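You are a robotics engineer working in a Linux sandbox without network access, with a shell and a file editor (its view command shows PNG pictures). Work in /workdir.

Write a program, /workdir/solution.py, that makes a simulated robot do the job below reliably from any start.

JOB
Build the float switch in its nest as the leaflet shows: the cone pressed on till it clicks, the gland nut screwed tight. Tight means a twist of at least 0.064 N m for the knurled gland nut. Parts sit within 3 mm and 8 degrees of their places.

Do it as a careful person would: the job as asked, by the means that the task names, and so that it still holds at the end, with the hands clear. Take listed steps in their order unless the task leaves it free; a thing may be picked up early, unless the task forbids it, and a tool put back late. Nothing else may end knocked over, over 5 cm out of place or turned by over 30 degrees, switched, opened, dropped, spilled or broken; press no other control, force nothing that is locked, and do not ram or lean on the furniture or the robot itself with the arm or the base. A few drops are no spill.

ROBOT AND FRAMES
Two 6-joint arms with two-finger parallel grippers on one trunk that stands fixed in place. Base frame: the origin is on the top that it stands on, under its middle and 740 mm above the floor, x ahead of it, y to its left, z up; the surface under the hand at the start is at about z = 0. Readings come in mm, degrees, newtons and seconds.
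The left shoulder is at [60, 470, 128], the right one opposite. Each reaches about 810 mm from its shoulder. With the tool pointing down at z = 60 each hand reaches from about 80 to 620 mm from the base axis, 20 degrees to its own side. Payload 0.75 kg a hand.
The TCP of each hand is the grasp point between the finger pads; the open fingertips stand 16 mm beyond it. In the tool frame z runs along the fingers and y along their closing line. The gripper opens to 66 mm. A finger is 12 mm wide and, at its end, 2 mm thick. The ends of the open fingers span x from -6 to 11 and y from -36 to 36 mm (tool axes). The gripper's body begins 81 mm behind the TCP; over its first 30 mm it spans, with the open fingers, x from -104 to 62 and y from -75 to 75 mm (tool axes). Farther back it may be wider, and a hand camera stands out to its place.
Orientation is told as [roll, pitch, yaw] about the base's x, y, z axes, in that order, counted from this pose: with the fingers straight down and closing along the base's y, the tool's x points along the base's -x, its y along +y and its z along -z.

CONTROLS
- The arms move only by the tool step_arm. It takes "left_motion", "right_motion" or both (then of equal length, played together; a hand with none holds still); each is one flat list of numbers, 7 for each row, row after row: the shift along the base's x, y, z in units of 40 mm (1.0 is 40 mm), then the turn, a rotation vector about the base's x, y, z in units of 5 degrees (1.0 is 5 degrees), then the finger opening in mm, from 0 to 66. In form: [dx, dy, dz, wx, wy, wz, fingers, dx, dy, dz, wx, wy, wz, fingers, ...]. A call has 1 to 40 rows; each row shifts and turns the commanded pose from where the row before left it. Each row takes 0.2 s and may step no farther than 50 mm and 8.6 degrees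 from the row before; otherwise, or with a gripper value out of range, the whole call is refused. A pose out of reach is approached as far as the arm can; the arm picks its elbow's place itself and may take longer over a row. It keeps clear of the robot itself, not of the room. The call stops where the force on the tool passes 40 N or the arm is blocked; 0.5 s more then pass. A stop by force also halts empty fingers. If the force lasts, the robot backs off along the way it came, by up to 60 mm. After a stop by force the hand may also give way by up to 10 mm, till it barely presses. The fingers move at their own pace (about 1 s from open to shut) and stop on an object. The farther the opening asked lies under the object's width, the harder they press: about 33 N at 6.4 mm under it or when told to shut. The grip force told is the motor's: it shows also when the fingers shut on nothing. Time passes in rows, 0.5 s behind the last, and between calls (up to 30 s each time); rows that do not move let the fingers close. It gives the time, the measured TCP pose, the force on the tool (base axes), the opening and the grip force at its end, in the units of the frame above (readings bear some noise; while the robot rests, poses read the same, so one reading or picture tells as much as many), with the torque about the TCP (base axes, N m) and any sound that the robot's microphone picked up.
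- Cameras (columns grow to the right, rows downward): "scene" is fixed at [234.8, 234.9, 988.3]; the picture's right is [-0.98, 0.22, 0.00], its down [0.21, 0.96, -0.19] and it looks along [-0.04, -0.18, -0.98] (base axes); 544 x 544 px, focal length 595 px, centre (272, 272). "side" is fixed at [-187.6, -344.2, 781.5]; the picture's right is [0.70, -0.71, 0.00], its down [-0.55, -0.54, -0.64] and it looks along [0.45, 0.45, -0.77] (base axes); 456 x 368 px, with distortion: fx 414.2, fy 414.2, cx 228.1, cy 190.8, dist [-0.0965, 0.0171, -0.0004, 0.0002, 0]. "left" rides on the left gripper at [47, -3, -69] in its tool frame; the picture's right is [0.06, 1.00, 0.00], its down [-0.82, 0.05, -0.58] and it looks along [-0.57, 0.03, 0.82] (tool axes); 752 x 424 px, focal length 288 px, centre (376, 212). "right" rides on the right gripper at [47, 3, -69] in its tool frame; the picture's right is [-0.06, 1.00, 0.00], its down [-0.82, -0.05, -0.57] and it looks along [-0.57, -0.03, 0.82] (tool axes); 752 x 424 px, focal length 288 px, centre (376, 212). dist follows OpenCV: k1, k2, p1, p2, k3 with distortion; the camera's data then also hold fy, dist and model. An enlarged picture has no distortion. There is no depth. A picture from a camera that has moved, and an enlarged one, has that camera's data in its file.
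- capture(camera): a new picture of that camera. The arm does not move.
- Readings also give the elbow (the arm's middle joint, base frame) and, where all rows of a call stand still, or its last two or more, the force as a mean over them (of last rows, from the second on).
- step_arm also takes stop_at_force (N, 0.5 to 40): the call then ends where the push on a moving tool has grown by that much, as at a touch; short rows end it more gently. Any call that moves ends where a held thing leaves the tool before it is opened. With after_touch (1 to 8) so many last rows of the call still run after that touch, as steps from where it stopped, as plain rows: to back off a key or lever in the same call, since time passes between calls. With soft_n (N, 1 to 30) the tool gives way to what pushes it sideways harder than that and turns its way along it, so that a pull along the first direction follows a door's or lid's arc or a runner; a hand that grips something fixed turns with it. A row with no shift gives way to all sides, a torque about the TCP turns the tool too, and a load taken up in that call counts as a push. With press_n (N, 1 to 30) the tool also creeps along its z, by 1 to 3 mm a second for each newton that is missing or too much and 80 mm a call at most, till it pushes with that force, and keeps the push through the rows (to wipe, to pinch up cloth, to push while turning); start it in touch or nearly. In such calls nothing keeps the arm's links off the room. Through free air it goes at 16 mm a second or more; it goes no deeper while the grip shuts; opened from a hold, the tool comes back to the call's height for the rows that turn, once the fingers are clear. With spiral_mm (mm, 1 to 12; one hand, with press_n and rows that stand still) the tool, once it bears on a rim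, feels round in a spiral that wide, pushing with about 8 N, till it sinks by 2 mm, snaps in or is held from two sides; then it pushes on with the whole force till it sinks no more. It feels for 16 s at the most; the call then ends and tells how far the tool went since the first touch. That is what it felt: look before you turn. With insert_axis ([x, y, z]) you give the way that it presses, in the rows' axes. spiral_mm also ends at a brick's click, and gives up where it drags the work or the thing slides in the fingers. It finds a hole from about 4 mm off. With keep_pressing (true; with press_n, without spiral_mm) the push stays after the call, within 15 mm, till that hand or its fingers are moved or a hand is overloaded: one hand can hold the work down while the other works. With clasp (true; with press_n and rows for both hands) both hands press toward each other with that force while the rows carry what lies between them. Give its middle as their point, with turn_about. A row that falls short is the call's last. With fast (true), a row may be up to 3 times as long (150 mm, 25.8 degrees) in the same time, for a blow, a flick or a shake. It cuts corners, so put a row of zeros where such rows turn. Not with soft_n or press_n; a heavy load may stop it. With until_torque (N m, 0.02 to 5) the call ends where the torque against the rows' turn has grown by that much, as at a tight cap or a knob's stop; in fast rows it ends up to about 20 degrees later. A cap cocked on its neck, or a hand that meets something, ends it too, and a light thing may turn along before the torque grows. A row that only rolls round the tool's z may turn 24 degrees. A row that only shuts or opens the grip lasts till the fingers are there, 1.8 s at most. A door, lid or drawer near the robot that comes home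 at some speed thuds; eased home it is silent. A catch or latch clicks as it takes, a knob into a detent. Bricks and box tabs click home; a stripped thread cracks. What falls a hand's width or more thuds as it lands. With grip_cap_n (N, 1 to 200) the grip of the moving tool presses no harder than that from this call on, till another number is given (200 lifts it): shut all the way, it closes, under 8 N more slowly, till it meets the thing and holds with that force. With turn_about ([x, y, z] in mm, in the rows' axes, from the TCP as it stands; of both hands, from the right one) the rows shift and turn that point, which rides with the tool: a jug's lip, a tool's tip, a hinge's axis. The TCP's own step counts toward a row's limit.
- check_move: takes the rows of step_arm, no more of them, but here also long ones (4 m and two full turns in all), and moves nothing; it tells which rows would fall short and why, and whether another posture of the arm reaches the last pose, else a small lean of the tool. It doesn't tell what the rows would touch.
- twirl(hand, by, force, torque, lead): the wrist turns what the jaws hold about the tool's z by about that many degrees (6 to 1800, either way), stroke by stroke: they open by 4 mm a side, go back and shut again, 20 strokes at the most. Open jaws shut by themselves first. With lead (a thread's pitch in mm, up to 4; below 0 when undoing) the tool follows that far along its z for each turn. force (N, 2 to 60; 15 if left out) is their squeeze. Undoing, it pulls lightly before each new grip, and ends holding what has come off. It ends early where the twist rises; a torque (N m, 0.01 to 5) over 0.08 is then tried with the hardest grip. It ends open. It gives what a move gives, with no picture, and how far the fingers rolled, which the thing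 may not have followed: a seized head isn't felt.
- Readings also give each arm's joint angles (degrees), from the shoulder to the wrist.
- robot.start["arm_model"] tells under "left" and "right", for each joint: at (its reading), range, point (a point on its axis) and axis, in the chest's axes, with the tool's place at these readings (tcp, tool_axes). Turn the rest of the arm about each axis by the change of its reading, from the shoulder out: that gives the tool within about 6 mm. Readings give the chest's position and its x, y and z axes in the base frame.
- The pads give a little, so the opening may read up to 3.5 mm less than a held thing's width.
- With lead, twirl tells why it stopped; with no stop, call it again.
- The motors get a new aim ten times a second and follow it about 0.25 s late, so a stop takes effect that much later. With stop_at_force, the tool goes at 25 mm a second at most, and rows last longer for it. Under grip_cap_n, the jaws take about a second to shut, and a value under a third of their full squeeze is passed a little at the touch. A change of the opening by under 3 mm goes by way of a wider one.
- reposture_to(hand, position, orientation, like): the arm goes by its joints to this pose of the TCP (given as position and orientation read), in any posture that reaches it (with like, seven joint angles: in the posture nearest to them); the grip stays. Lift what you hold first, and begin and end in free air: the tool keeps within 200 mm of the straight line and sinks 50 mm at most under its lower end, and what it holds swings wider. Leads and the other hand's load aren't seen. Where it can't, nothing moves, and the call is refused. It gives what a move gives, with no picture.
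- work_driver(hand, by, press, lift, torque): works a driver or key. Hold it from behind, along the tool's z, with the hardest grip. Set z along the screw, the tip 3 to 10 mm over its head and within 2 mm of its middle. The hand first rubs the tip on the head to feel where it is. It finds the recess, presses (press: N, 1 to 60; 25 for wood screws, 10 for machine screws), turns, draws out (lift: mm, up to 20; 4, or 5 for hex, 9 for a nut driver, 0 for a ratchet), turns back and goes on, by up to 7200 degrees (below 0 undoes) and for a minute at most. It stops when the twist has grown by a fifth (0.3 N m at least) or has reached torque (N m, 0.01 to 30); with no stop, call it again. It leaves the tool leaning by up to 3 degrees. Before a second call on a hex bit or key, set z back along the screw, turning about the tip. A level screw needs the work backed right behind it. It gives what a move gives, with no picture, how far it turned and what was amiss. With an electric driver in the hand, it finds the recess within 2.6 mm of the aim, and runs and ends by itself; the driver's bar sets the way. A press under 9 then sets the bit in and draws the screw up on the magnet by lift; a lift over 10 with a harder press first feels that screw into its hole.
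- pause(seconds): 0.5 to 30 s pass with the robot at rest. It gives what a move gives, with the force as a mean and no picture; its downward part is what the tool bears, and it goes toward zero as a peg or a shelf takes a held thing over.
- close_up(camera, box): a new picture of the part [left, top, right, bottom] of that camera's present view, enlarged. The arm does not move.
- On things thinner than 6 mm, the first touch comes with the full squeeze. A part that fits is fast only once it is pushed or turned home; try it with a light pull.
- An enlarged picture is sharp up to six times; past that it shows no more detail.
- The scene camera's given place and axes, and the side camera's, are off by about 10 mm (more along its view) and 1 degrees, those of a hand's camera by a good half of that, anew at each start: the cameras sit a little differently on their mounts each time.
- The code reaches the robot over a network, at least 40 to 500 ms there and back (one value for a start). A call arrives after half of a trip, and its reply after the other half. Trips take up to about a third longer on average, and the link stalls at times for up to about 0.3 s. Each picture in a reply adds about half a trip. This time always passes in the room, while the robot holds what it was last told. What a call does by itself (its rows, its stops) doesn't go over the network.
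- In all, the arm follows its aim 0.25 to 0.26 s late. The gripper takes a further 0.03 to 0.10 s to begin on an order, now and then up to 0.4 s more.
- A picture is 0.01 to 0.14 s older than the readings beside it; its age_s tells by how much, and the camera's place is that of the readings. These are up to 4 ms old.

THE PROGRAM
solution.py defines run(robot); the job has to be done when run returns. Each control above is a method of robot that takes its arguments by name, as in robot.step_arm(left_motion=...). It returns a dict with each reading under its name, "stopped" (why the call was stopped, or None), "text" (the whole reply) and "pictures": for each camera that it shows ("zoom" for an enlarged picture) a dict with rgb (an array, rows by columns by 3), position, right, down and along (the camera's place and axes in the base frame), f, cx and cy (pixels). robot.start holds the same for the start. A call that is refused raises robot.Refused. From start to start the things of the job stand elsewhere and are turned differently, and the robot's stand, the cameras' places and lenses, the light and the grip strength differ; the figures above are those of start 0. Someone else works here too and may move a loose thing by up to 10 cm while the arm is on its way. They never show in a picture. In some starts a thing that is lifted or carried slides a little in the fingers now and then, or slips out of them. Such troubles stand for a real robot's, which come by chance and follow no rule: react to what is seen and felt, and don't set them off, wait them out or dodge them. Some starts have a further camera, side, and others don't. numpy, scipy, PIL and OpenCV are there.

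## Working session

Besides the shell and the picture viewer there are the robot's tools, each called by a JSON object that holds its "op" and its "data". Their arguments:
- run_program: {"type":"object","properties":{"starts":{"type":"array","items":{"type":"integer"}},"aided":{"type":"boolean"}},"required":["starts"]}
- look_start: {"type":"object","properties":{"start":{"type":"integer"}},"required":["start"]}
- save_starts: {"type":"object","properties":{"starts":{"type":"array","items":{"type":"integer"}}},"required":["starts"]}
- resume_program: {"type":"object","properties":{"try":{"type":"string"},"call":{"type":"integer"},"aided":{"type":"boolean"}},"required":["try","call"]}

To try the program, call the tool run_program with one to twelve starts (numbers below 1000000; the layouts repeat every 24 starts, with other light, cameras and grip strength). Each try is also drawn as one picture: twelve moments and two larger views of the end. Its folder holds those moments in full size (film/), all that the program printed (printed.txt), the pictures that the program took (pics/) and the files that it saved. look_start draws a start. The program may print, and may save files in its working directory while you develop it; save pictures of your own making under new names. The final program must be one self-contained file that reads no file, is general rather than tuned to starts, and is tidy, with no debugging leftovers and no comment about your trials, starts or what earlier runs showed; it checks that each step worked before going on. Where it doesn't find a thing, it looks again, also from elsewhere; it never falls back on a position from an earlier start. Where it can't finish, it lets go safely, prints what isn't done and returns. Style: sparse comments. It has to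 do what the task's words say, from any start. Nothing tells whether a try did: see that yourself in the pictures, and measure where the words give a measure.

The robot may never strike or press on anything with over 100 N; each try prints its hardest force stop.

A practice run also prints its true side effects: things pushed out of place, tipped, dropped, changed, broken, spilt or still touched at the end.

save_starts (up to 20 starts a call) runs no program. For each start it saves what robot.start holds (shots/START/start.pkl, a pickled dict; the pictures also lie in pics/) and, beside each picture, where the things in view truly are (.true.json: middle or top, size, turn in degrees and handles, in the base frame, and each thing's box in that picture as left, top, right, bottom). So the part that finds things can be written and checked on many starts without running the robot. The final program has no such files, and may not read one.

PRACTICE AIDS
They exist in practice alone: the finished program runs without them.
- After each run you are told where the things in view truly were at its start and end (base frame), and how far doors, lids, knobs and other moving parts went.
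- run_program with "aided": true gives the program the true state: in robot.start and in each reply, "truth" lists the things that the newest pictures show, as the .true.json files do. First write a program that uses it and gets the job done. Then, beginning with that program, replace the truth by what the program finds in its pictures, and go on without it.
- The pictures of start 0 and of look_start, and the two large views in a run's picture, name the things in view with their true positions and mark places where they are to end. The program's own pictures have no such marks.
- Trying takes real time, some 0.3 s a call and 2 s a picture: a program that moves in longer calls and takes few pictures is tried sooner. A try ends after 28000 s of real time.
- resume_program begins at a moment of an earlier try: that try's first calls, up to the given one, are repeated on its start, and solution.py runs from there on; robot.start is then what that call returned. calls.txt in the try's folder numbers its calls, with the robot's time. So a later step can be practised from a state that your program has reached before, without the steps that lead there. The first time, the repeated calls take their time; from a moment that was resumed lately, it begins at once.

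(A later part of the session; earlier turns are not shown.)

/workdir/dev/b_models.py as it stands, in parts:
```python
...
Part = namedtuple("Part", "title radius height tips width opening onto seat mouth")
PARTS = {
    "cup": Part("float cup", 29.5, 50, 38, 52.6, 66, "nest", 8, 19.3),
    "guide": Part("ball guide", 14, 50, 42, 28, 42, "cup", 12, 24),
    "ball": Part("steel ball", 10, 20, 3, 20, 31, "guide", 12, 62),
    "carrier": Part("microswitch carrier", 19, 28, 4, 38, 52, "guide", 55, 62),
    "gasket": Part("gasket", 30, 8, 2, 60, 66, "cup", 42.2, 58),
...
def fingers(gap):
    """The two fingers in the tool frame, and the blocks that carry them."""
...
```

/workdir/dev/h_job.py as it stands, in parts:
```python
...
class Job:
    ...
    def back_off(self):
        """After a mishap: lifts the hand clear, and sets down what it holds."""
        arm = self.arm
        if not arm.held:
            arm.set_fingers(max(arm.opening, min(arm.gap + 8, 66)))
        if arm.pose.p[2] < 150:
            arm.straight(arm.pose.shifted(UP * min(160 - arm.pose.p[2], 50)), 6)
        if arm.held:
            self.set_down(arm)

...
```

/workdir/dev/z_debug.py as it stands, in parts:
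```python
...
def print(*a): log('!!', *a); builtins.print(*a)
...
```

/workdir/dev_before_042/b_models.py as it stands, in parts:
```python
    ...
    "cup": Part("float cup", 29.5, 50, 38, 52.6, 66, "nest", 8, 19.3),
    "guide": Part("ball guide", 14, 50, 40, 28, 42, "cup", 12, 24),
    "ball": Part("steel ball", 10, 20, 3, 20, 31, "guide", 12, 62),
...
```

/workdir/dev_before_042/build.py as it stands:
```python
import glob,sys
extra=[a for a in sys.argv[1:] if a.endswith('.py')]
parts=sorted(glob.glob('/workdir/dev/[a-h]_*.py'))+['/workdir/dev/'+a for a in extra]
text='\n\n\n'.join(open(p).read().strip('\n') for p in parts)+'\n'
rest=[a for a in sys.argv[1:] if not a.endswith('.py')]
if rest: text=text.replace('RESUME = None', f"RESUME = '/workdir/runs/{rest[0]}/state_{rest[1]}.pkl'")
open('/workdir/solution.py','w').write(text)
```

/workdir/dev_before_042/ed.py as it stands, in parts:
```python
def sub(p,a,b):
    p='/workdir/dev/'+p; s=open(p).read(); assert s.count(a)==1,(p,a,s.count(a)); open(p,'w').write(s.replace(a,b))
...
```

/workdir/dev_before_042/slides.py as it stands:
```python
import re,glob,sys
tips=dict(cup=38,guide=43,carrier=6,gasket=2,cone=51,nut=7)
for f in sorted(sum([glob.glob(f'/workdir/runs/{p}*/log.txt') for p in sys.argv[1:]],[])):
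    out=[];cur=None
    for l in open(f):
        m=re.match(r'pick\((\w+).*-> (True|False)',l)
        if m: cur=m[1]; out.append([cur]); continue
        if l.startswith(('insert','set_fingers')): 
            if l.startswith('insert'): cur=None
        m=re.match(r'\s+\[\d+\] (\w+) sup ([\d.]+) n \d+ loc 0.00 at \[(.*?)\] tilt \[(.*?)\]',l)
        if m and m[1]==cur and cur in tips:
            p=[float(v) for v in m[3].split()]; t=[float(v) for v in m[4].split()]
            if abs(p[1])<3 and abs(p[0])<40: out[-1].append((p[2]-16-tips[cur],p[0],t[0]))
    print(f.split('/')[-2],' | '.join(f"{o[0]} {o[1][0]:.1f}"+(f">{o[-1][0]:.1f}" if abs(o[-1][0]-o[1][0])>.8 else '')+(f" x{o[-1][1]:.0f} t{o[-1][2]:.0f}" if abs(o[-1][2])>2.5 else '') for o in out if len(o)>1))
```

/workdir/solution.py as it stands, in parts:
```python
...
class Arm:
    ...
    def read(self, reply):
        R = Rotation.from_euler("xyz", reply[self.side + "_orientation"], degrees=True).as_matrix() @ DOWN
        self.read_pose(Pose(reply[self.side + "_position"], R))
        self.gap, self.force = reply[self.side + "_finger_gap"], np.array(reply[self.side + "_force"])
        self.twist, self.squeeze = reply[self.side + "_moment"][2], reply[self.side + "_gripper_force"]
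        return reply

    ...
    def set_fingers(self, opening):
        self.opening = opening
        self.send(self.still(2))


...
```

```bash
cd /workdir; cat dev/a_geom.py dev/c_fit.py
```

```text
"""Builds the float switch: cup, ball guide, ball, switch carrier, gasket, cone, gland nut."""
import math
from collections import namedtuple
from functools import partial

import cv2
import numpy as np
from scipy import ndimage
from scipy.spatial import ConvexHull
from scipy.spatial.transform import Rotation

UP = np.array([0.0, 0.0, 1.0])
DOWN = np.diag([-1.0, 1.0, -1.0])
DEG = math.pi / 180


class Failed(Exception):
    pass


# ---------------------------------------------------------------- geometry

def turn(v):
    return cv2.Rodrigues(np.asarray(v, float))[0]


def unturn(R):
    return Rotation.from_matrix(R).as_rotvec()


def unit(v):
    return v / np.maximum(np.linalg.norm(v, axis=-1, keepdims=True), 1e-12)


def norm(v):
    return float(np.linalg.norm(v))


def wrap(a, period=2 * math.pi):
    return (a + period / 2) % period - period / 2


def swing(a, b):
    """The shortest rotation that takes direction a to direction b."""
    axis = np.cross(a, b)
    return turn(unit(axis) * math.atan2(norm(axis), a @ b))


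def tilt_of(R):
    return math.acos(min(1.0, max(-1.0, R[2, 2])))


class Pose:
    def __init__(self, p=(0, 0, 0), R=None):
        self.p = np.array(p, float)
        self.R = np.eye(3) if R is None else np.array(R, float)

    def __matmul__(self, other):
        return Pose(self.R @ other.p + self.p, self.R @ other.R)

    def __call__(self, points):
        return np.asarray(points, float) @ self.R.T + self.p

    def inv(self):
        return Pose(-self.R.T @ self.p, self.R.T)

    def shifted(self, d):
        return Pose(self.p + d, self.R)

    def moved(self, d):
        return Pose(self.p + d[:3], turn(d[3:]) @ self.R)

    def to(self, other):
        return np.r_[other.p - self.p, unturn(other.R @ self.R.T)]

    @property
    def yaw(self):
        return math.atan2(self.R[1, 0], self.R[0, 0])


def upright(p, yaw=0.0):
    return Pose(p, turn(UP * yaw))


def pointing_down(p, yaw, lean=0.0):
    return Pose(p, turn(UP * yaw) @ DOWN @ turn((0, lean, 0)))


class Lathe:
    """A solid of revolution. Its closed profile (r, z) runs anticlockwise; smooth corners show only in outline."""

    def __init__(self, colour, profile, smooth=()):
        self.colour = colour
        self.a = np.array(profile, float)
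        self.b = np.roll(self.a, -1, 0)
        self.normal = unit((self.b - self.a)[:, ::-1] * [1, -1])
        self.corner = unit(self.normal + np.roll(self.normal, 1, 0))
        self.smooth = smooth

    def edges(self, eye, step):
        """Points, tangents and outward normals of the creases and of the outline seen from eye."""
        out = []

        def add(rz, phi, n, tangent=None):
            c, s, o = np.cos(phi), np.sin(phi), np.ones_like(phi)
            t = [-s, c, 0 * o] if tangent is None else [tangent[0] * c, tangent[0] * s, tangent[1] * o]
            out.append(np.column_stack([rz[0] * c, rz[0] * s, rz[1] * o, *t, n[0] * c, n[0] * s, n[1] * o]))

        for i in np.flatnonzero(self.a[:, 0]):
            count = max(12, int(2 * math.pi * self.a[i, 0] / step))
            phi = np.arange(count) * 2 * math.pi / count
            if i in self.smooth:
                sight = np.column_stack([eye[0] * np.cos(phi) + eye[1] * np.sin(phi), eye[2] + 0 * phi]) - self.a[i]
                phi = phi[(sight @ self.normal[i]) * (sight @ self.normal[i - 1]) < 0]
            add(self.a[i], phi, self.corner[i])
        far, bearing = max(math.hypot(eye[0], eye[1]), 1e-6), math.atan2(eye[1], eye[0])
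        for a, b, n in zip(self.a, self.b, self.normal):
            if n[0] < 0.05:
                continue
            cos = (n @ a - n[1] * eye[2]) / (n[0] * far)
            if abs(cos) < 1:
                count = max(1, int(norm(b - a) / step))
                rz = (a + np.outer((np.arange(count) + 0.5) / count, b - a)).T
                for side in (-1, 1):
                    add(rz, np.full(count, bearing + side * math.acos(cos)), n, unit(b - a))
        return np.vstack(out)

    def depth(self, eye, rays):
        """How far each ray runs until it meets the solid."""
        best = np.full(len(rays), np.inf)
        dz, dd, od = rays[:, 2], (rays[:, :2] ** 2).sum(1), rays[:, :2] @ eye[:2]
        oo = eye[:2] @ eye[:2]
        with np.errstate(all="ignore"):
            for (r0, z0), (r1, z1) in zip(self.a, self.b):
                if z0 == z1:
                    t = (z0 - eye[2]) / dz
                    rr = oo + 2 * od * t + dd * t * t
                    hit = (rr >= min(r0, r1) ** 2) & (rr <= max(r0, r1) ** 2)
                    best = np.where(hit & (t > 0) & (t < best), t, best)
                elif r0 or r1:
                    k = (r1 - r0) / (z1 - z0)
                    r = r0 + k * (eye[2] - z0)
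                    qa, qb = dd - (k * dz) ** 2, od - r * k * dz
                    root = np.sqrt(qb * qb - qa * (oo - r * r))
                    for t in ((-qb - root) / qa, (-qb + root) / qa):
                        z = eye[2] + t * dz
                        hit = (z >= min(z0, z1)) & (z <= max(z0, z1))
                        best = np.where(hit & (t > 0) & (t < best), t, best)
        return best


class Sphere:
    def __init__(self, colour, radius, height):
        self.colour, self.radius, self.middle = colour, radius, UP * height

    def edges(self, eye, step):
        d = eye - self.middle
        k = self.radius / norm(d)
        phi = np.arange(0, 2 * math.pi, step / self.radius)
        R = swing(UP, unit(d))
        n = np.column_stack([np.cos(phi), np.sin(phi), 0 * phi]) * math.sqrt(1 - k * k) + UP * k
        t = np.column_stack([-np.sin(phi), np.cos(phi), 0 * phi])
        return np.hstack([self.middle + n @ R.T * self.radius, t @ R.T, n @ R.T])

    def depth(self, eye, rays):
        along = rays @ (self.middle - eye)
        inside = along ** 2 - norm(self.middle - eye) ** 2 + self.radius ** 2
        return np.where(inside > 0, along - np.sqrt(np.abs(inside)), np.inf)


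class Block:
    """The convex hull of some corners; lines names the corner pairs that show as edges."""

    def __init__(self, colour, corners, lines=()):
        self.colour, self.corners, self.lines = colour, np.array(corners, float), lines
        self.planes = np.unique(ConvexHull(self.corners).equations.round(6), axis=0)

    def edges(self, eye, step):
        out = [np.zeros((0, 9))]
        for i, j in self.lines:
            a, b = self.corners[i], self.corners[j]
            count = max(2, int(norm(b - a) / step))
            faces = np.abs(self.planes @ np.r_[(a + b) / 2, 1]) < 1e-3
            rest = np.r_[unit(b - a), unit(self.planes[faces, :3].sum(0))]
            out.append(np.hstack([a + np.outer((np.arange(count) + 0.5) / count, b - a), np.tile(rest, (count, 1))]))
        return np.vstack(out)

    def depth(self, eye, rays):
        slope = rays @ self.planes[:, :3].T
        t = -(self.planes @ np.r_[eye, 1]) / np.where(np.abs(slope) < 1e-9, 1e-9, slope)
        enter = np.where(slope < -1e-9, t, -np.inf).max(1)
        leave = np.where(slope >= -1e-9, t, np.inf).min(1)
        return np.where((enter < leave) & (enter > 0), enter, np.inf)


class Placed:
    """A solid in another pose."""

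    def __init__(self, solid, pose):
        self.colour, self.solid, self.pose = solid.colour, solid, pose

    def edges(self, eye, step):
        edges = self.solid.edges(self.pose.inv()(eye), step)
        return np.hstack([self.pose(edges[:, :3]), edges[:, 3:6] @ self.pose.R.T, edges[:, 6:] @ self.pose.R.T])

    def depth(self, eye, rays):
        return self.solid.depth(self.pose.inv()(eye), rays @ self.pose.R)


def box(colour, x, y, z0, z1, lines=None):
    corners = [(sx * x, sy * y, z) for z in (z0, z1) for sx, sy in ((-1, -1), (1, -1), (1, 1), (-1, 1))]
    every = [(i, (i + 1) % 4) for i in range(4)] + [(i + 4, (i + 1) % 4 + 4) for i in range(4)]
    return Block(colour, corners, every + [(i, i + 4) for i in range(4)] if lines is None else lines)


def depth_of(things, eye, rays):
    """Distance along each ray to the nearest of things, a list of (solids, pose)."""
    best = np.full(len(rays), np.inf)
    for solids, pose in things:
        local_eye, local_rays = pose.inv()(eye), rays @ pose.R
        for solid in solids:
            best = np.minimum(best, solid.depth(local_eye, local_rays))
    return best


# ---------------------------------------------------------------- pictures

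def ramp(x, low, high):
    return np.clip((x - low) / (high - low), 0, 1)


class View:
    """A picture with its camera. Colours are scaled so that the bench mat looks the same in any light."""
    MAT = np.array([62.0, 118.0, 86.0])

    def __init__(self, picture, camera=None, gain=None):
        self.camera = camera or self.told_camera(picture)
        self.f = float(picture["f"])
        self.centre = np.array([picture["cx"], picture["cy"]], float) - 0.5
        raw = np.asarray(picture["rgb"], np.float32)
        self.size = np.array(raw.shape[1::-1])
        self.gain = self.mat_gain(raw) if gain is None else gain
        self.image = cv2.GaussianBlur(raw, (0, 0), 0.7) * np.float32(1 if self.gain is None else self.gain)

    @staticmethod
    def told_camera(picture):
        u, _, v = np.linalg.svd(np.column_stack([picture[k] for k in ("right", "down", "along")]))
        return Pose(picture["position"], u @ v)

    @classmethod
    def mat_gain(cls, raw):
        small = cv2.blur(raw, (5, 5))[::4, ::4].reshape(-1, 3)
        green = small[(small[:, 1] > 1.3 * small[:, 0]) & (small[:, 1] > 1.08 * small[:, 2]) & (small[:, 1] > 25)]
        return cls.MAT / np.median(green, 0) if len(green) > 0.15 * len(small) else None

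    def project(self, points):
        local = self.camera.inv()(points)
        return self.centre + self.f * local[..., :2] / np.maximum(local[..., 2:], 1e-3)

    def rays(self, uv):
        xy = (np.asarray(uv, float) - self.centre) / self.f
        return unit(np.concatenate([xy, np.ones_like(xy[..., :1])], -1)) @ self.camera.R.T

    def on_level(self, uv, z):
        rays = self.rays(uv)
        return self.camera.p + rays * (z - self.camera.p[2]) / rays[..., 2:]

    def within(self, uv, margin=0):
        return ((uv >= margin) & (uv <= self.size - 1 - margin)).all(-1)

    def scale(self, point):
        """Pixels per mm at a point."""
        return self.f / max(self.camera.inv()(point)[2], 1.0)

    def sample(self, uv, image=None):
        uv = uv.astype(np.float32)
        return cv2.remap(self.image if image is None else image, uv[..., 0], uv[..., 1], cv2.INTER_LINEAR,
                         borderMode=cv2.BORDER_REPLICATE)


def likeness(colour, rgb):
    """How well (0 to 1) colours fit a colour's name."""
    r, g, b = rgb[..., 0] + 4, rgb[..., 1] + 4, rgb[..., 2] + 4
    if colour == "orange":
        return ramp(r / g, 1.1, 1.35) * ramp(r / b, 1.5, 2.2)
    if colour == "blue":
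        return ramp(b / r, 1.5, 2.0) * ramp(b / g, 1.2, 1.5)
    if colour == "tan":
        return ramp(r / b, 1.3, 1.55) * ramp(r / g, 1.35, 1.22) * ramp(r / g, 0.95, 1.05)
    if colour == "dark":
        return ramp(g - r, 42, 15) * ramp(g, 105, 75) * ramp(b / r, 2.0, 1.6) * ramp(r / b, 1.9, 1.45)
    mat = ramp(g / r, 1.25, 1.55) * ramp(g / b, 1.05, 1.2)
    if colour == "mat":
        return mat
    plain = (1 - mat) * ramp(r / b, 1.9, 1.45) * ramp(b / r, 2.0, 1.55)
    if colour == "black":
        return ramp(g, 85, 55) * np.maximum(plain, ramp(g, 45, 30) * ramp(r / b, 1.9, 1.45) * ramp(b / r, 2.0, 1.55))
    if colour == "white":
        return plain * ramp(g, 90, 150)
    return plain


class Fit:
    def __init__(self, pose, support=0.0, count=0, information=None):
        self.pose, self.support, self.count, self.information = pose, support, count, information


def visible_edges(view, solids, pose, hiders, spacing):
    """Edge points in view: place, pixel, pixel normal, colour, and whether the thing lies on either side."""
    eye = pose.inv()(view.camera.p)
    step = spacing / view.scale(pose.p)
    parts = [solid.edges(eye, step) for solid in solids]
    colours = np.concatenate([[solid.colour] * len(part) for solid, part in zip(solids, parts)])
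    edges = np.vstack(parts)
    points = pose(edges[:, :3])
    uv = view.project(points)
    along = view.project(points + 0.1 * edges[:, 3:6] @ pose.R.T) - uv
    lifted = points + 0.15 * edges[:, 6:] @ pose.R.T - view.camera.p
    far = np.linalg.norm(lifted, axis=1)
    keep = view.within(uv, 3) & (np.linalg.norm(along, axis=1) > 0.02 * view.scale(pose.p))
    keep[keep] = depth_of([(solids, pose), *hiders], view.camera.p, unit(lifted[keep])) > far[keep] - 0.1
    points, uv, colours, far = points[keep], uv[keep], colours[keep], far[keep]
    normal = unit(along[keep][:, ::-1] * [1, -1])
    own, free = [], np.ones(len(uv), bool)
    for side in (-2.0, 2.0):
        rays = view.rays(uv + side * normal)
        own.append(np.isfinite(depth_of([(solids, pose)], view.camera.p, rays)))
        free &= depth_of(hiders, view.camera.p, rays) > far - 1
    return points[free], uv[free], normal[free], colours[free], np.column_stack(own)[free]


def edge_candidates(view, uv, normal, colours, own, reach, best=4):
    """For each edge point the offsets and weights of the likeliest picture edges along its normal."""
    offsets = np.arange(-reach - 3, reach + 4, dtype=float)
    tangent = normal[:, ::-1] * [1, -1]
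    line = uv[:, None] + offsets[:, None] * normal[:, None]
    profile = sum(view.sample(line + k * tangent[:, None]) for k in (-2.4, -0.8, 0.8, 2.4)) / 4
    slope = np.linalg.norm(profile[:, 2:] - profile[:, :-2], axis=2)
    left, mid, right = slope[:, 1:-3], slope[:, 2:-2], slope[:, 3:-1]
    weight = mid ** 2 / (mid ** 2 + 12.0 ** 2) * ((mid >= left) & (mid > right)) * view.within(line[:, 3:-3], 1)
    sides = profile[:, :-6], profile[:, 6:]
    for colour in set(colours):
        rows = colours == colour
        like = [likeness(colour, side[rows]) for side in sides]
        mat = [likeness("mat", side[rows]) for side in sides]
        factor = 0.1 + 0.9 * np.maximum(*like)
        for k in (0, 1):
            factor = factor * np.where(own[rows, k, None], 1 - 0.8 * mat[k], 1 - 0.5 * like[k])
        weight[rows] *= factor
    place = offsets[3:-3] + np.clip((left - right) / (2 * np.minimum(left + right - 2 * mid, -1e-6)), -0.5, 0.5)
    order = np.argsort(-weight, axis=1)[:, :best]
    return np.take_along_axis(place, order, 1), np.take_along_axis(weight, order, 1)


def pixel_jacobian(view, points, normal, origin):
    local = view.camera.inv()(points)
    push = np.column_stack([normal, -(normal * local[:, :2]).sum(1) / local[:, 2]]) * view.f / local[:, 2:]
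    push = push @ view.camera.R.T
    return np.hstack([push, np.cross(points - origin, push)])


def fit(view, solids, guess, spread, hiders=(), tries=40):
    """Fits a shape to the edges in a picture. spread is the guess's doubt: 3 shifts (mm), 3 turns (rad)."""
    spread = np.array(spread, float)
    prior = np.diag(1 / spread ** 2)
    pose, result = guess, Fit(guess)
    random = np.random.default_rng(0)
    for stage in range(4):
        points, uv, normal, colours, own = visible_edges(view, solids, pose, hiders, 5.0)
        if len(uv) < 12:
            return Fit(guess)
        J = pixel_jacobian(view, points, normal, pose.p)
        doubt = np.percentile(np.linalg.norm(J * spread, axis=1), 80)
        reach = int(np.clip(2.2 * doubt, 5, 70)) if stage == 0 else (8, 4, 4)[stage - 1]
        place, weight = edge_candidates(view, uv, normal, colours, own, reach, 6 if stage == 0 else 3)
        back = pose.to(guess)
        steps = np.zeros((tries if stage == 0 else 1, 6))
        steps[1:] = random.normal(size=(len(steps) - 1, 6)) * spread
        outer = (J[:, :, None] * J[:, None]).reshape(-1, 36)
        for width in np.geomspace(max(reach / 5, 1.2), 1.5 if stage == 0 else 0.8, 10 if stage == 0 else 5):
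            miss = place - (steps @ J.T)[:, :, None]
            w = weight * np.exp(-0.5 * (miss / width) ** 2)
            w /= w.sum(2, keepdims=True) + 0.1
            information = (w.sum(2) @ outer).reshape(-1, 6, 6) / (3 * width) ** 2
            pull = (w * place).sum(2) @ J / (3 * width) ** 2 + prior @ back
            steps = np.linalg.solve(information + prior, pull[..., None])[..., 0]
        miss = place - (steps @ J.T)[:, :, None]
        match = (weight * np.exp(-0.5 * (miss / 1.3) ** 2)).max(2)
        k = np.argmax(match.sum(1) - (((steps - back) / spread) ** 2).sum(1))
        pose = pose.moved(steps[k])
        result = Fit(pose, float(match[k].mean()), len(uv), information[k])
    return result


def refit(view, solids, guess, narrow, wide, hiders, enough):
    """Fits a shape close to the guess, unless it clearly fits better farther off."""
    near, far = (fit(view, solids, guess, spread, hiders, 80) for spread in (narrow, wide))

    def merit(found):
        return found.support * min(found.count / (0.9 * near.count + 1), 1)

    for step in np.random.default_rng(0).normal(size=(24, 6)) * wide * [1, 1, 1, 2, 2, 2]:
        if max(near.support, merit(far)) >= enough:
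            break
        far = max(far, fit(view, solids, far.pose.moved(step), wide, hiders, 80), key=merit)
    return far if merit(far) > near.support + 0.1 else near


def locate(view, solids, guess, reach, hiders=()):
    """Slides a shape's coloured silhouette up to reach mm across the picture; gives the best pose and its score."""
    edges = np.vstack([solid.edges(guess.inv()(view.camera.p), 4.0)[:, :3] for solid in solids])
    outline = view.project(guess(edges))
    low, high = outline.min(0), outline.max(0)
    cell = max((high - low).max() / 60, 0.7)
    scale = view.scale(guess.p) / cell
    band, shift = max(2, int(4 * scale)), int(math.ceil(reach * scale))
    pad = band + shift + 1
    u, v = (low[k] + cell * np.arange(-pad, (high - low)[k] / cell + pad) for k in (0, 1))
    grid = np.stack(np.meshgrid(u, v), -1)
    rgb = view.sample(grid, cv2.blur(view.image, (int(cell) | 1,) * 2))
    seen = view.within(grid)
    if hiders:
        seen &= (depth_of(hiders, view.camera.p, view.rays(grid).reshape(-1, 3)) > norm(guess.p - view.camera.p)
                 ).reshape(seen.shape)
    inner = grid[shift:len(v) - shift, shift:len(u) - shift]
    rays = view.rays(inner).reshape(-1, 3)
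    depths = np.array([depth_of([([solid], guess)], view.camera.p, rays).reshape(inner.shape[:2]) for solid in solids])
    body = np.isfinite(depths.min(0))
    rim = ndimage.binary_dilation(body, iterations=band) & ~body

    def total(image, mask):
        return cv2.matchTemplate((image * seen).astype(np.float32), mask.astype(np.float32), cv2.TM_CCORR)

    def area(mask):
        return np.maximum(total(1, mask), 0.4 * mask.sum() + 1e-6)

    like = [likeness(solid.colour, rgb) for solid in solids]
    inside = sum(total(image, body & (depths.argmin(0) == k)) for k, image in enumerate(like)) / area(body)
    score = inside - 0.7 * total(like[0], rim) / area(rim)
    row, column = np.unravel_index(np.argmax(score), score.shape)
    middle = guess(edges.mean(0))
    ray = view.rays(view.project(middle) + cell * np.array([column - shift, row - shift]))
    axis = guess.R[:, 2] if abs(guess.R[:, 2] @ ray) > 0.4 else UP
    spot = view.camera.p + ray * ((middle - view.camera.p) @ axis) / (ray @ axis)
    return guess.shifted(spot - middle), float(score[row, column])


def find_leaflet(view):
    """Searches, coarse to fine, for the face with paper inside its edges and mat outside."""
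    evidence = (likeness("white", view.image) - likeness("mat", view.image)).astype(np.float32)
    across, up = np.linspace(-190, 190, 12), np.linspace(20, 280, 6)
    best = np.zeros(3)
    for reach, step, span, notch, band in ((700, 28, 180, 8, 26), (32, 8, 8, 2, 12), (8, 2, 2, 0.5, 6)):
        inside = [leaflet_face(across, [band]), leaflet_face([band - 210, 210 - band], up),
                  leaflet_face(across[1::3], up[1:4])]
        outside = [leaflet_face(across, [-2 * band]), leaflet_face([-210 - band, 210 + band], up)]
        points = np.vstack(inside + outside)
        signs = np.where(np.arange(len(points)) < sum(map(len, inside)), 1.0, -1.0)
        shifts = np.arange(-reach, reach + 1, step)
        spots = np.stack(np.meshgrid(shifts, shifts, [0]), -1).reshape(-1, 3) + [*best[:2], 0]
        options = []
        for yaw in best[2] + np.arange(-span, span + notch, notch) * DEG:
            uv = view.project(spots[:, None] + upright((0, 0, 0), yaw)(points))
            scores = (view.sample(uv, evidence) * view.within(uv)) @ signs / len(signs)
            options.append((scores.max(), *spots[scores.argmax(), :2], yaw))
        score, *best = max(options)
    return upright((*best[:2], 0), best[2]), score


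def blobs(view, colour, level, inner, outer, blind):
    """Spots on the bench, best first, where a disc or ring of a colour lies with mat around it."""
    cell = 2.5 if outer < 40 else 5.0
    grid = np.stack(np.meshgrid(np.arange(-450, 750, cell), np.arange(-750, 750, cell), [level]), -1)[:, :, 0]
    uv = view.project(grid)
    blur = max(0.4 * cell * view.scale(view.on_level(view.centre, 0)), 0.3)
    rgb = view.sample(uv, cv2.GaussianBlur(view.image, (0, 0), blur))
    seen = (view.within(uv) & (view.sample(uv, blind) == 0)).astype(np.float32)
    like, mat = likeness(colour, rgb), likeness("mat", rgb)
    size = math.ceil((1.3 * outer + 14) / cell)
    r = cell * np.hypot(*np.mgrid[-size:size + 1, -size:size + 1])

    def mean(image, mask):
        mask = mask.astype(np.float32) / mask.sum()
        return cv2.filter2D(image * seen, -1, mask) / np.maximum(cv2.filter2D(seen, -1, mask), 0.6)

    score = mean(like, (r >= inner) & (r <= outer)) * (0.2 + 0.8 * mean(mat, (r > 1.3 * outer + 5) & (r <= size * cell)))
    if inner:
        score *= mean(mat, r < inner - 6)
    peaks = (score == ndimage.maximum_filter(score, int(outer / cell) * 2 + 3)) & (score > 0.12)
    order = np.argsort(-score[peaks])
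    return list(zip(grid[peaks][order] * [1, 1, 0], score[peaks][order]))
```

```bash
cd /workdir; ls runs | tail -30; cat dev/slides.py; cat dev/z_debug.py; cat dev/lg.sh; ls runs/046_start19 | head -30
```

```text
041_start59
041_start63
041_start66
041_start68
042_start52
043_start52
044_start10
044_start51
044_start53
044_start54
044_start56
044_start57
044_start58
044_start59
044_start60
044_start61
044_start62
044_start63
046_start19
046_start302
046_start305
046_start307
046_start62
046_start64
046_start65
046_start67
046_start69
046_start70
046_start71
046_start72
import re,glob,sys
tips=dict(cup=38,guide=42,carrier=4,gasket=2,cone=51,nut=7)
for f in sorted(sum([glob.glob(f'/workdir/runs/{p}*/log.txt') for p in sys.argv[1:]],[])):
    out=[];cur=None
    for l in open(f):
        m=re.match(r'pick\((\w+).*-> (True|False)',l)
        if m: cur=m[1]; out.append([cur]); continue
        if l.startswith(('insert','set_fingers')): 
            if l.startswith('insert'): cur=None
        m=re.match(r'\s+\[\d+\] (\w+) sup ([\d.]+) n \d+ loc 0.00 at \[(.*?)\] tilt \[(.*?)\]',l)
        if m and m[1]==cur and cur in tips:
            p=[float(v) for v in m[3].split()]; t=[float(v) for v in m[4].split()]
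            if abs(p[1])<3 and abs(p[0])<40: out[-1].append((p[2]-16-tips[cur],p[0],t[0]))
    print(f.split('/')[-2],' | '.join(f"{o[0]} {o[1][0]:.1f}"+(f">{o[-1][0]:.1f}" if abs(o[-1][0]-o[1][0])>.8 else '')+(f" x{o[-1][1]:.0f} t{o[-1][2]:.0f}" if abs(o[-1][2])>2.5 else '') for o in out if len(o)>1))
import pickle, time, os, traceback, builtins
np.set_printoptions(precision=2, suppress=True, linewidth=200)
_out = open('log.txt', 'w', buffering=1)
def _p(*a): builtins.print(*a, file=_out)
_fit, _locate, _n, _calls, _clock = fit, locate, [0], [0], [0]
def _name(solids): return next((k for k, v in SHAPES.items() if v is solids), 'fingers')
_last = {}
def _flush():
    if _last:
        view = _last['view']; im = np.clip(view.image[:, :, ::-1], 0, 255).astype(np.uint8).copy(); y = 14
        keep = view.camera
        for k, (solids, r, hiders, sc, cam) in _last['fits'].items():
            view.camera = cam
            for u in visible_edges(view, solids, r.pose, hiders, 6.0)[1]:
                x0, y0 = int(round(u[0])), int(round(u[1])); im[y0:y0 + 1, x0:x0 + 1] = (0, 255, 255) if r.support > .3 else (255, 0, 255)
            t = f"{k} sup {r.support:.2f} n {r.count} loc {sc:.2f}"
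            cv2.putText(im, t, (4, y), 0, .55, (255, 255, 255), 1); y += 17
            _p(f"   [{_last['n']}] {t} at {r.pose.p} tilt {r.pose.R[:2, 2] / DEG} yaw {r.pose.yaw / DEG:.0f}")
        view.camera = keep
        cv2.putText(im, str(_last['n']), (im.shape[1] - 50, 20), 0, .7, (0, 255, 255), 2)
        cv2.imwrite(f"v{_last['n']:03d}.jpg", im, [1, 88]); _last.clear()
def _enter(view):
    if _last.get('view') is not view:
        _flush(); _n[0] += 1; _last.update(view=view, fits={}, n=_n[0], sc={})
def locate(view, solids, guess, reach, hiders=()):
    _enter(view); p, s = _locate(view, solids, guess, reach, hiders); k = _name(solids); _last['sc'][k] = s
    _last['fits'].setdefault(k, (solids, Fit(p), hiders, s, view.camera)); return p, s
def fit(view, solids, guess, spread, hiders=(), tries=40):
    _enter(view); r = _fit(view, solids, guess, spread, hiders, tries); k = _name(solids)
    if k not in _last['fits'] or r.support >= _last['fits'][k][1].support: _last['fits'][k] = (solids, r, hiders, _last['sc'].get(k, 0), view.camera)
    return r
def log(*a): _flush(); _p(*a)
def print(*a): log('!!', *a); builtins.print(*a)
class _Robot:
    Refused = None
    def __init__(s, robot): s.r = robot; s.start = robot.start; s.Refused = robot.Refused
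    def __getstate__(s): return {}
    def __getattr__(s, k):
        if k.startswith('__') or k == 'r': raise AttributeError(k)
        def call(**o):
            r = getattr(s.r, k)(**o); _calls[0] += 1; _clock[0] = r.get('clock', _clock[0]); s.last = r
            extra = [l for l in r['text'].split('\n') if l and not l.startswith(('left_', 'right_', 'chest', 'clock', 'left joints allow', 'right joints allow'))]
            if k == 'step_arm' and (r['stopped'] or extra): log('   >>', _calls[0], extra)
            if k == 'step_arm' and r.get('truth'):
                _p('       T', *[f"{t['name'].split()[-1]} z{t['centre'][2]:.1f} y{t.get('yaw', 0):.1f} t{t.get('tilt', 0):.1f}" for t in r['truth'] if t['name'].split()[-1] in ('cup', 'cone', 'nut', 'carrier')])
            return r
        return call
def _fmt(v):
    if isinstance(v, Arm): return v.side
    if isinstance(v, Pose): return f'{v.p}'
    if isinstance(v, (tuple, list)): return '(' + ', '.join(map(_fmt, v)) + ')'
    if isinstance(v, (float, np.floating)): return f'{v:.2f}'
    return str(v) if isinstance(v, (str, int, bool, np.bool_, type(None), np.ndarray)) else '.'
def _trace(cls, name, after=None, before=None):
    if not hasattr(cls, name): return
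    f = getattr(cls, name)
    def g(self, *a, **k):
        if before: before(self, *a)
        c0 = _calls[0]
        try: r = f(self, *a, **k)
        except Failed as e: log(f'{name}{_fmt(a)} FAILED {e} #{_calls[0]} t{_clock[0]:.0f}'); raise
        log(f'{name}{_fmt(a)} -> {_fmt(r)}', after(self, r, *a) if after else '', f'#{_calls[0]}(+{_calls[0] - c0}) t{_clock[0]:.0f}'); return r
    g.__name__ = name; setattr(cls, name, g)
_U = np.array([1, 1, 1, DEG, DEG, DEG])
import sys, types
_mod = sys.modules['sol'] = types.ModuleType('sol')
for _k, _v in list(globals().items()):
    if isinstance(_v, type) and _v.__module__ == __name__: _v.__module__ = 'sol'; setattr(_mod, _k, _v)
def _save(job, *a):
    log('==', _fmt(a), f'#{_calls[0]} t{_clock[0]:.0f}')
    try: pickle.dump((job, _calls[0], _n[0]), open(f'state_{_calls[0]}.pkl', 'wb'))
    except Exception as e: log('no state', e)
def _hold(j, r, arm, *a): return f'gap {arm.gap} F {arm.force} foot {(arm.pose @ arm.hold).p} tilt {(arm.pose @ arm.hold).R[:2, 2] / DEG}' if arm.hold else ''
for _m in ('stand_up', 'grasp', 'choose', 'practise', 'set_down', 'inspect', 'back_off', 'landmark'): _trace(Job, _m)
_trace(Job, 'turn_nut', lambda j, r, *a: f'turned {j.turned / DEG:.0f}')
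_trace(Job, 'pick', lambda j, r, *a: f'gap {j.arm.gap} offsets {j.arm.offsets / DEG}')
for _m in ('line_up', 'insert'): _trace(Job, _m, _hold)
_trace(Job, 'add', before=_save); _trace(Job, 'fit_in', before=_save); _trace(Job, 'tighten', before=_save)
_trace(Arm, 'set_fingers', lambda arm, r, *a: f'gap {arm.gap} sq {arm.squeeze} F {arm.force} z {arm.pose.p[2]:.1f}')
_trace(Bench, 'sight_fingers', lambda b, r, arm: f'mount {b.calibration.values[b.calibration.slots[arm.side]] / _U} gain {b.gains[arm.side]}')
_trace(Bench, 'survey', lambda b, r, *a: {k: b.place(k).p.round().tolist() for k in {**b.loose, **b.built}})
_trace(Bench, 'travel', lambda b, r, arm, goal, *a: f'miss {arm.pose.to(goal) / _U} stance {arm.stance / [DEG, 1, 1, DEG, DEG]}')
_trace(Arm, 'settle', lambda arm, r, goal, tol, at=(0, 0, 0), *a: f'miss {goal(at) - arm.pose(at)} {arm.pose.to(goal)[3:] / DEG}')
_trace(Arm, 'bear', lambda arm, r, *a: f'z {arm.pose.p[2]:.1f} F {arm.force} Mz {arm.twist} q6 {arm.q[5] / DEG:.0f} lag {arm.lag / DEG}')
_trace(Arm, 'roll', lambda arm, r, *a: f'z {arm.pose.p[2]:.1f} F {arm.force} Mz {arm.twist} q6 {arm.q[5] / DEG:.1f}')
_steps, _steer = [], Arm.steer
def steer(self, goals, **o):
    before = self.q, self.slack.copy(), self.lag
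    r = _steer(self, goals, **o); _steps.append((self.side, len(goals), *before, goals[-1], self.q, self.slack.copy(), self.lag, self.twist)); return r
Arm.steer = steer
_send = Arm.send
def send(self, rows, **o):
    r = _send(self, rows, **o)
    if len(rows) == 1 and self.strain.any(): _p(f'     twist {self.twist} lag6 {self.lag[5] / DEG:.2f}')
    return r
Arm.send = send
_run = run
RESUME = None
def run(robot):
    try:
        if RESUME:
            job, _calls[0], _n[0] = pickle.load(open(RESUME, 'rb')); r = _Robot(robot); job.bench.robot = r; job.__dict__.setdefault('clicked', False)
            for arm in job.bench.arms.values(): arm.robot = r
            if job.arm.held: name = job.arm.held; job.fit_in(job.arm); job.done.append(name); job.steps.pop(0)
            job.run()
        else: _run(_Robot(robot))
    except Exception: log(traceback.format_exc()); builtins.print(traceback.format_exc()[-600:])
    finally: _flush(); pickle.dump(_steps, open('steps.pkl', 'wb'))
#!/bin/bash
# lg.sh RUN : condensed log
cut -c1-200 /workdir/runs/$1/log.txt | grep -v "^settle\|^landmark\|^   \[\|^travel\|^set_fingers\|^bear\|^roll\|^grasp\|twist\|^add\|^turn_nut\|^line_up\|^fit_in(.*None\|^pick.*True\|^inspect.*True\|^== (left\|^== (right"
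calls.txt
film
film.png
log.txt
pics
printed.txt
solution.py
state_101.pkl
state_110.pkl
state_122.pkl
state_132.pkl
state_147.pkl
state_158.pkl
state_172.pkl
state_180.pkl
state_182.pkl
state_213.pkl
state_238.pkl
state_263.pkl
state_34.pkl
state_50.pkl
state_65.pkl
state_69.pkl
state_83.pkl
steps.pkl
v001.jpg
v002.jpg
v003.jpg
v004.jpg
v005.jpg
```

```bash
cd /workdir; grep -l "held thing left" runs/*/log.txt runs/*/calls.txt 2>/dev/null; echo; grep -h "slipped" runs/*/printed.txt | sort | uniq -c; grep -l "slipped" runs/*/printed.txt; python3 dev/slides.py 044 046
```

```text
runs/041_start63/log.txt
runs/046_start19/log.txt
runs/046_start305/log.txt

      1 Mishap: the ball guide has slipped out of the fingers. Trying again.
      1 Mishap: the cone has slipped out of the fingers. Trying again.
runs/046_start19/printed.txt
runs/046_start305/printed.txt
044_start10 cup -1.0 | guide -0.1 x-7 t12 | carrier -0.6 | gasket -0.1 | cone -1.5 | cone -1.9 | nut -2.4
044_start51 cup -1.4 | guide -1.1 x-10 t15 | carrier -1.3 | gasket 1.3 x1 t13 | cone -1.7 | nut 0.8
044_start53 cup -1.5 | guide -0.7 | carrier 0.5 | gasket 0.5>3.4 x-1 t29 | cone -1.0 x-8 t12 | cone 1.7 | nut -1.8>0.4 | nut -1.3
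044_start54 cup -1.7>-3.8 | guide 0.3 | carrier -0.1 | gasket 1.7 x1 t13 | cone -0.7 | nut -2.9
044_start56 cup -0.8 | guide -0.6 | carrier -0.3 | gasket 0.9 x2 t-14 | cone -0.8 | nut -3.0
044_start57 cup -1.4 | guide -0.6 | carrier 0.1 | gasket 0.8 | cone 5.2 | nut -1.7
044_start58 cup -0.3 | guide -1.0 x-7 t12 | carrier -0.3 | gasket -1.3 | cone -0.9 | cone -0.1 | nut -3.3
044_start59 cup -1.6 x9 t-12 | guide -2.4 | carrier -0.3 x-0 t12 | gasket 1.2>2.0 x-1 t30 | cone -0.1 | nut -4.0
044_start60 cup 0.4 | guide -0.6 x-12 t17 | carrier 0.8 x2 t11 | gasket 0.1 x2 t-13 | cone -1.3 | nut -3.6
044_start61 cup -2.2 | guide -1.4 | carrier -0.1 | gasket -1.6 | cone -1.0 | nut -3.1
044_start62 
044_start63 cup -0.8 | guide -0.5 x-10 t14 | carrier 0.9 | gasket -0.1>0.8 x1 t21 | cone -1.1 | nut -2.9
046_start19 cup 0.2 | guide -1.2 | carrier 0.3 x1 t12 | gasket -0.5
046_start302 cup -0.5 | guide -0.4 | carrier -0.9 | gasket -0.8 | cone -2.0 | nut -2.7
046_start305 cup -0.4 | guide 5.3 | carrier -0.6 | gasket -0.1>0.9 | cone -1.0 | cone -0.8 | nut -3.1
046_start307 cup -0.8 | guide -0.1 | carrier 3.7 x-1 t12 | gasket 0.5 | cone 0.0 | nut -1.3
046_start62 cup -0.7 | guide -1.5 | carrier 0.6 | gasket -1.1 | cone -1.8 | nut -1.8
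046_start64 cup -1.4 | guide -0.7>0.2 x-2 t3 | carrier -0.3 | gasket -1.1 | cone -1.4 | nut -2.9
046_start65 cup 0.8 | guide 0.2 | carrier -1.6 | gasket -1.7 | cone -0.7 | cone -0.6 | nut -1.9
046_start67 cup 0.0 | guide -0.6 | carrier 0.6>-0.3 x1 t13 | gasket -0.9 | cone 0.0 | nut -2.8
046_start69 cup -1.2 | guide 0.2 | carrier 5.0 x3 t-3 | gasket -1.0 | cone -0.6 | nut -1.7
046_start70 cup -0.1 | guide 1.6 | carrier -1.0 | gasket -1.2 | cone -1.0>-2.3 | nut -2.2
046_start71 cup 0.7 x11 t-13 | guide -0.6 | carrier 1.1 | gasket 0.0 | cone -1.0 | nut -1.8
046_start72 cup -0.4 | guide -1.0 | carrier 1.0 | gasket -1.4 | cone -1.3 | nut -1.4 x2 t-11 | nut -3.7
```

```bash
cd /workdir; grep -n -B14 -A14 "held thing left" runs/046_start19/log.txt | cut -c1-260; echo -----; grep -n -B8 -A8 "held thing left" runs/041_start63/log.txt | cut -c1-260;  echo -----; grep -n -B8 -A8 "held thing left" runs/046_start305/log.txt | cut -c1-260
```

```text
224-fit_in(left) -> None  #172(+14) t244
225-add(gasket) -> None  #172(+25) t244
226-== (cone) #172 t244
227-choose(cone, [-21.8  122.22   0.  ], True) -> ((left, 0.87, 0.00), 54.51)  #172(+0) t244
228-travel(left, [-20.83 123.37 104.  ]) -> None miss [ 0.34  1.18  0.69 -0.18  0.72  0.46] stance [-103.12  357.04  103.31  152.66   -0.6 ] #173(+1) t251
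229-   [60] cone sup 0.75 n 221 loc 0.91 at [-21.81 122.91   0.76] tilt [-0.04  0.16] yaw 0
230-settle([-20.74 123.83  83.62], 2.00) -> None miss [ 1.81 -0.45 -0.69] [-0.17  0.12  0.03] #175(+1) t253
231-   [61] cone sup 0.74 n 255 loc 0.94 at [-21.71 122.58   0.31] tilt [-0.04  0.09] yaw 0
232-settle([-20.74 123.71  80.26], 1.20) -> None miss [0.17 0.09 0.07] [-0.54  0.17 -0.16] #177(+1) t254
233-settle([-20.74 123.71  67.26], 0.90) -> None miss [-0.69 -0.11 -0.76] [-0.26  0.16 -0.42] #178(+0) t255
234-set_fingers(0) -> None gap 13.8 sq 32.8 F [-2.4 -3.7  5.4] z 67.4 #179(+1) t257
235-grasp(left, cone, [-21.71 122.56   0.26], 25) -> None  #180(+2) t258
236-pick(cone) -> True gap 13.8 offsets [-1.26 -0.13 -0.12  0.85 -2.33 -1.86] #180(+8) t258
237-== (left) #180 t258
238:   >> 181 ['stopped in row 13 (left hand): the held thing left the tool; the commanded pose is now the measured one']
239-travel(left, [201.8  196.75 170.18]) FAILED the left arm was stopped on its way #181 t262
240-fit_in(left) FAILED the left arm was stopped on its way #181 t262
241-add(cone) FAILED the left arm was stopped on its way #181 t262
242-!! Mishap: the left arm was stopped on its way. Trying again.
243-set_down(left) FAILED the cone has slipped out of the fingers #181 t262
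244-back_off() FAILED the cone has slipped out of the fingers #181 t262
245-!! Mishap: the cone has slipped out of the fingers. Trying again.
246-set_fingers(8.00) -> None gap 8.0 sq 0.0 F [-0.3  1.   1.7] z 184.1 #182(+1) t263
247-back_off() -> None  #182(+1) t263
248-== (cone) #182 t263
249-travel(left, [197.55 218.7  172.  ]) -> None miss [-1.6   2.07 -8.84  2.58  1.58 -0.14] stance [-61.2  289.02 180.84 161.37   2.82] #183(+1) t265
250-   [62] cup sup 0.00 n 0 loc 0.00 at [201.72 195.07   8.  ] tilt [0. 0.] yaw 58
251-   [62] nest sup 0.83 n 217 loc 0.00 at [201.75 195.42  -0.75] tilt [-0.1   0.05] yaw 44
252-landmark(left, ., cone, [201.72 195.07  50.  ]) -> [201.71 195.44  49.36]  #184(+0) t265
-----
416-   >> 369 ['stops so far: 32, the hardest at 55 N']
417-   >> 370 ['stops so far: 33, the hardest at 55 N', 'stopped in row 3 (right hand): the force on the tool passed its limit at 43 N (the readings are from after the stop); the commanded pose is now the measured one']
418-   >> 371 ['stops so far: 34, the hardest at 55 N', 'stopped in row 4 (right hand): the force on the tool passed its limit at 44 N (the readings are from after the stop); the commanded pose is now the measured one']
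419-   >> 372 ['stops so far: 34, the hardest at 55 N']
420-settle([251.1  -75.16  70.75], 3.00) FAILED the right hand doesn't get to its place #372 t687
421-set_down(right) FAILED the right hand doesn't get to its place #372 t687
422-back_off() FAILED the right hand doesn't get to its place #372 t687
423-!! The hand isn't clear: the right hand doesn't get to its place.
424:   >> 373 ['stops so far: 34, the hardest at 55 N', 'stopped in row 7 (right hand): the held thing left the tool; the commanded pose is now the measured one']
425-travel(right, [ 310.  -470.1  280. ]) FAILED the right arm was stopped on its way #373 t689
426-!! The hand isn't clear: the right arm was stopped on its way.
-----
106-landmark(right, ., guide, [ 98.76 -79.18  12.  ]) -> [ 98.77 -79.24  12.65]  #78(+0) t154
107-settle([ 98.54 -76.99 141.51], 1.50, [ 0.37 -0.16 62.9 ], 4) -> None miss [-0.4   0.44  0.45] [-0.09  0.03  0.06] #79(+1) t156
108-settle([ 98.54 -76.99  91.01], 1.00, [ 0.37 -0.16 62.9 ], 2) -> None miss [-0.5  -0.82 -0.19] [-0.14  0.3  -0.34] #82(+3) t160
109-   [35] guide sup 0.55 n 246 loc 0.00 at [ 0.13 -0.19 63.46] tilt [1.76 0.32] yaw -70
110-   [35] cup sup 0.75 n 419 loc 0.00 at [ 98.66 -79.38   8.76] tilt [0.   0.11] yaw 104
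111-landmark(right, ., guide, [ 98.77 -79.24  12.65]) -> [ 98.66 -79.35  12.64]  #83(+0) t160
112-settle([ 98.48 -77.27  91.57], 0.45, [ 0.13 -0.19 63.46], 2.50) -> None miss [0.37 0.18 1.67] [ 0.02  0.27 -0.44] #85(+2) t163
113-line_up(right, [ 98.77 -79.24  12.65]) -> [ 98.66 -79.35  12.64] gap 26.7 F [-1.4 -7.1 -1.7] foot [ 98.3  -79.53  26.47] tilt [-0.27  0.02] #85(+7) t163
114:   >> 88 ['stopped in row 6 (right hand): the held thing left the tool; the commanded pose is now the measured one']
115-insert(right, [ 98.66 -79.35  12.64]) FAILED the ball guide has slipped out of the fingers #88 t167
116-fit_in(right) FAILED the ball guide has slipped out of the fingers #88 t167
117-add(guide) FAILED the ball guide has slipped out of the fingers #88 t167
118-!! Mishap: the ball guide has slipped out of the fingers. Trying again.
119-set_fingers(8.00) -> None gap 8.1 sq 0.0 F [-0.4  2.  -0.7] z 76.6 #89(+1) t168
120-back_off() -> None  #90(+2) t171
121-== (guide) #90 t171
122-travel(right, [ 94.6  -55.55 124.  ]) -> None miss [-1.46  1.41 -0.05  0.28  0.29 -0.4 ] stance [ 85.01 414.71 124.05  15.39   0.33] #91(+1) t173
```

```bash
cd /workdir; sed -n 176,186p runs/046_start19/calls.txt | cut -c1-400; ls runs/046_start19/film; cat runs/046_start19/printed.txt
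```

```text
176 252.9 s close_up
177 254.1 s step_arm
178 255.2 s step_arm
179 256.6 s step_arm
180 258.2 s step_arm
181 261.8 s step_arm
182 263.0 s step_arm
183 264.8 s step_arm
184 264.9 s close_up
185 270.1 s step_arm
186 270.2 s close_up
00_0s.png
01_40s.png
02_79s.png
03_108s.png
04_144s.png
05_207s.png
06_287s.png
07_334s.png
08_381s.png
09_418s.png
10_430s.png
11_463s.png
Mishap: the guide isn't where it was. Trying again.
Mishap: the left arm was stopped on its way. Trying again.
Mishap: the cone has slipped out of the fingers. Trying again.
Mishap: the cone isn't where it was. Trying again.
Mishap: the cone isn't where it was. Trying again.
Mishap: the cone isn't where it was. Trying again.
Giving up: the cone isn't where it was. Not done: fitting the cone, fitting the gland nut, tightening the gland nut.
```

```bash
cd /workdir; cat dev/ed.py; python3 - <<'E'
exec(open('/workdir/dev/ed.py').read())
sub('b_models.py','Part("ball guide", 14, 50, 42, 28','Part("ball guide", 14, 50, 40, 28')
sub('h_job.py','''        arm = self.arm
        if not arm.held:
            arm.set_fingers(max(''','''        arm = self.arm
        if arm.held and arm.gap < 7:
            print(f"The {PARTS[arm.held].title} has slipped out of the fingers.")
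            arm.held = None
        if not arm.held:
            arm.set_fingers(max(''')
E
sed -i 's/guide=42/guide=40/' dev/slides.py
python3 dev/build.py z_debug.py; python3 -c "import ast;ast.parse(open('solution.py').read())"
```

```text
def sub(p,a,b):
    p='/workdir/dev/'+p; s=open(p).read(); assert s.count(a)==1,(p,a,s.count(a)); open(p,'w').write(s.replace(a,b))
def cut(p,a,b,new):
    p='/workdir/dev/'+p; s=open(p).read(); i=s.index(a); j=s.index(b,i) if b else len(s); open(p,'w').write(s[:i]+new+s[j:])
```

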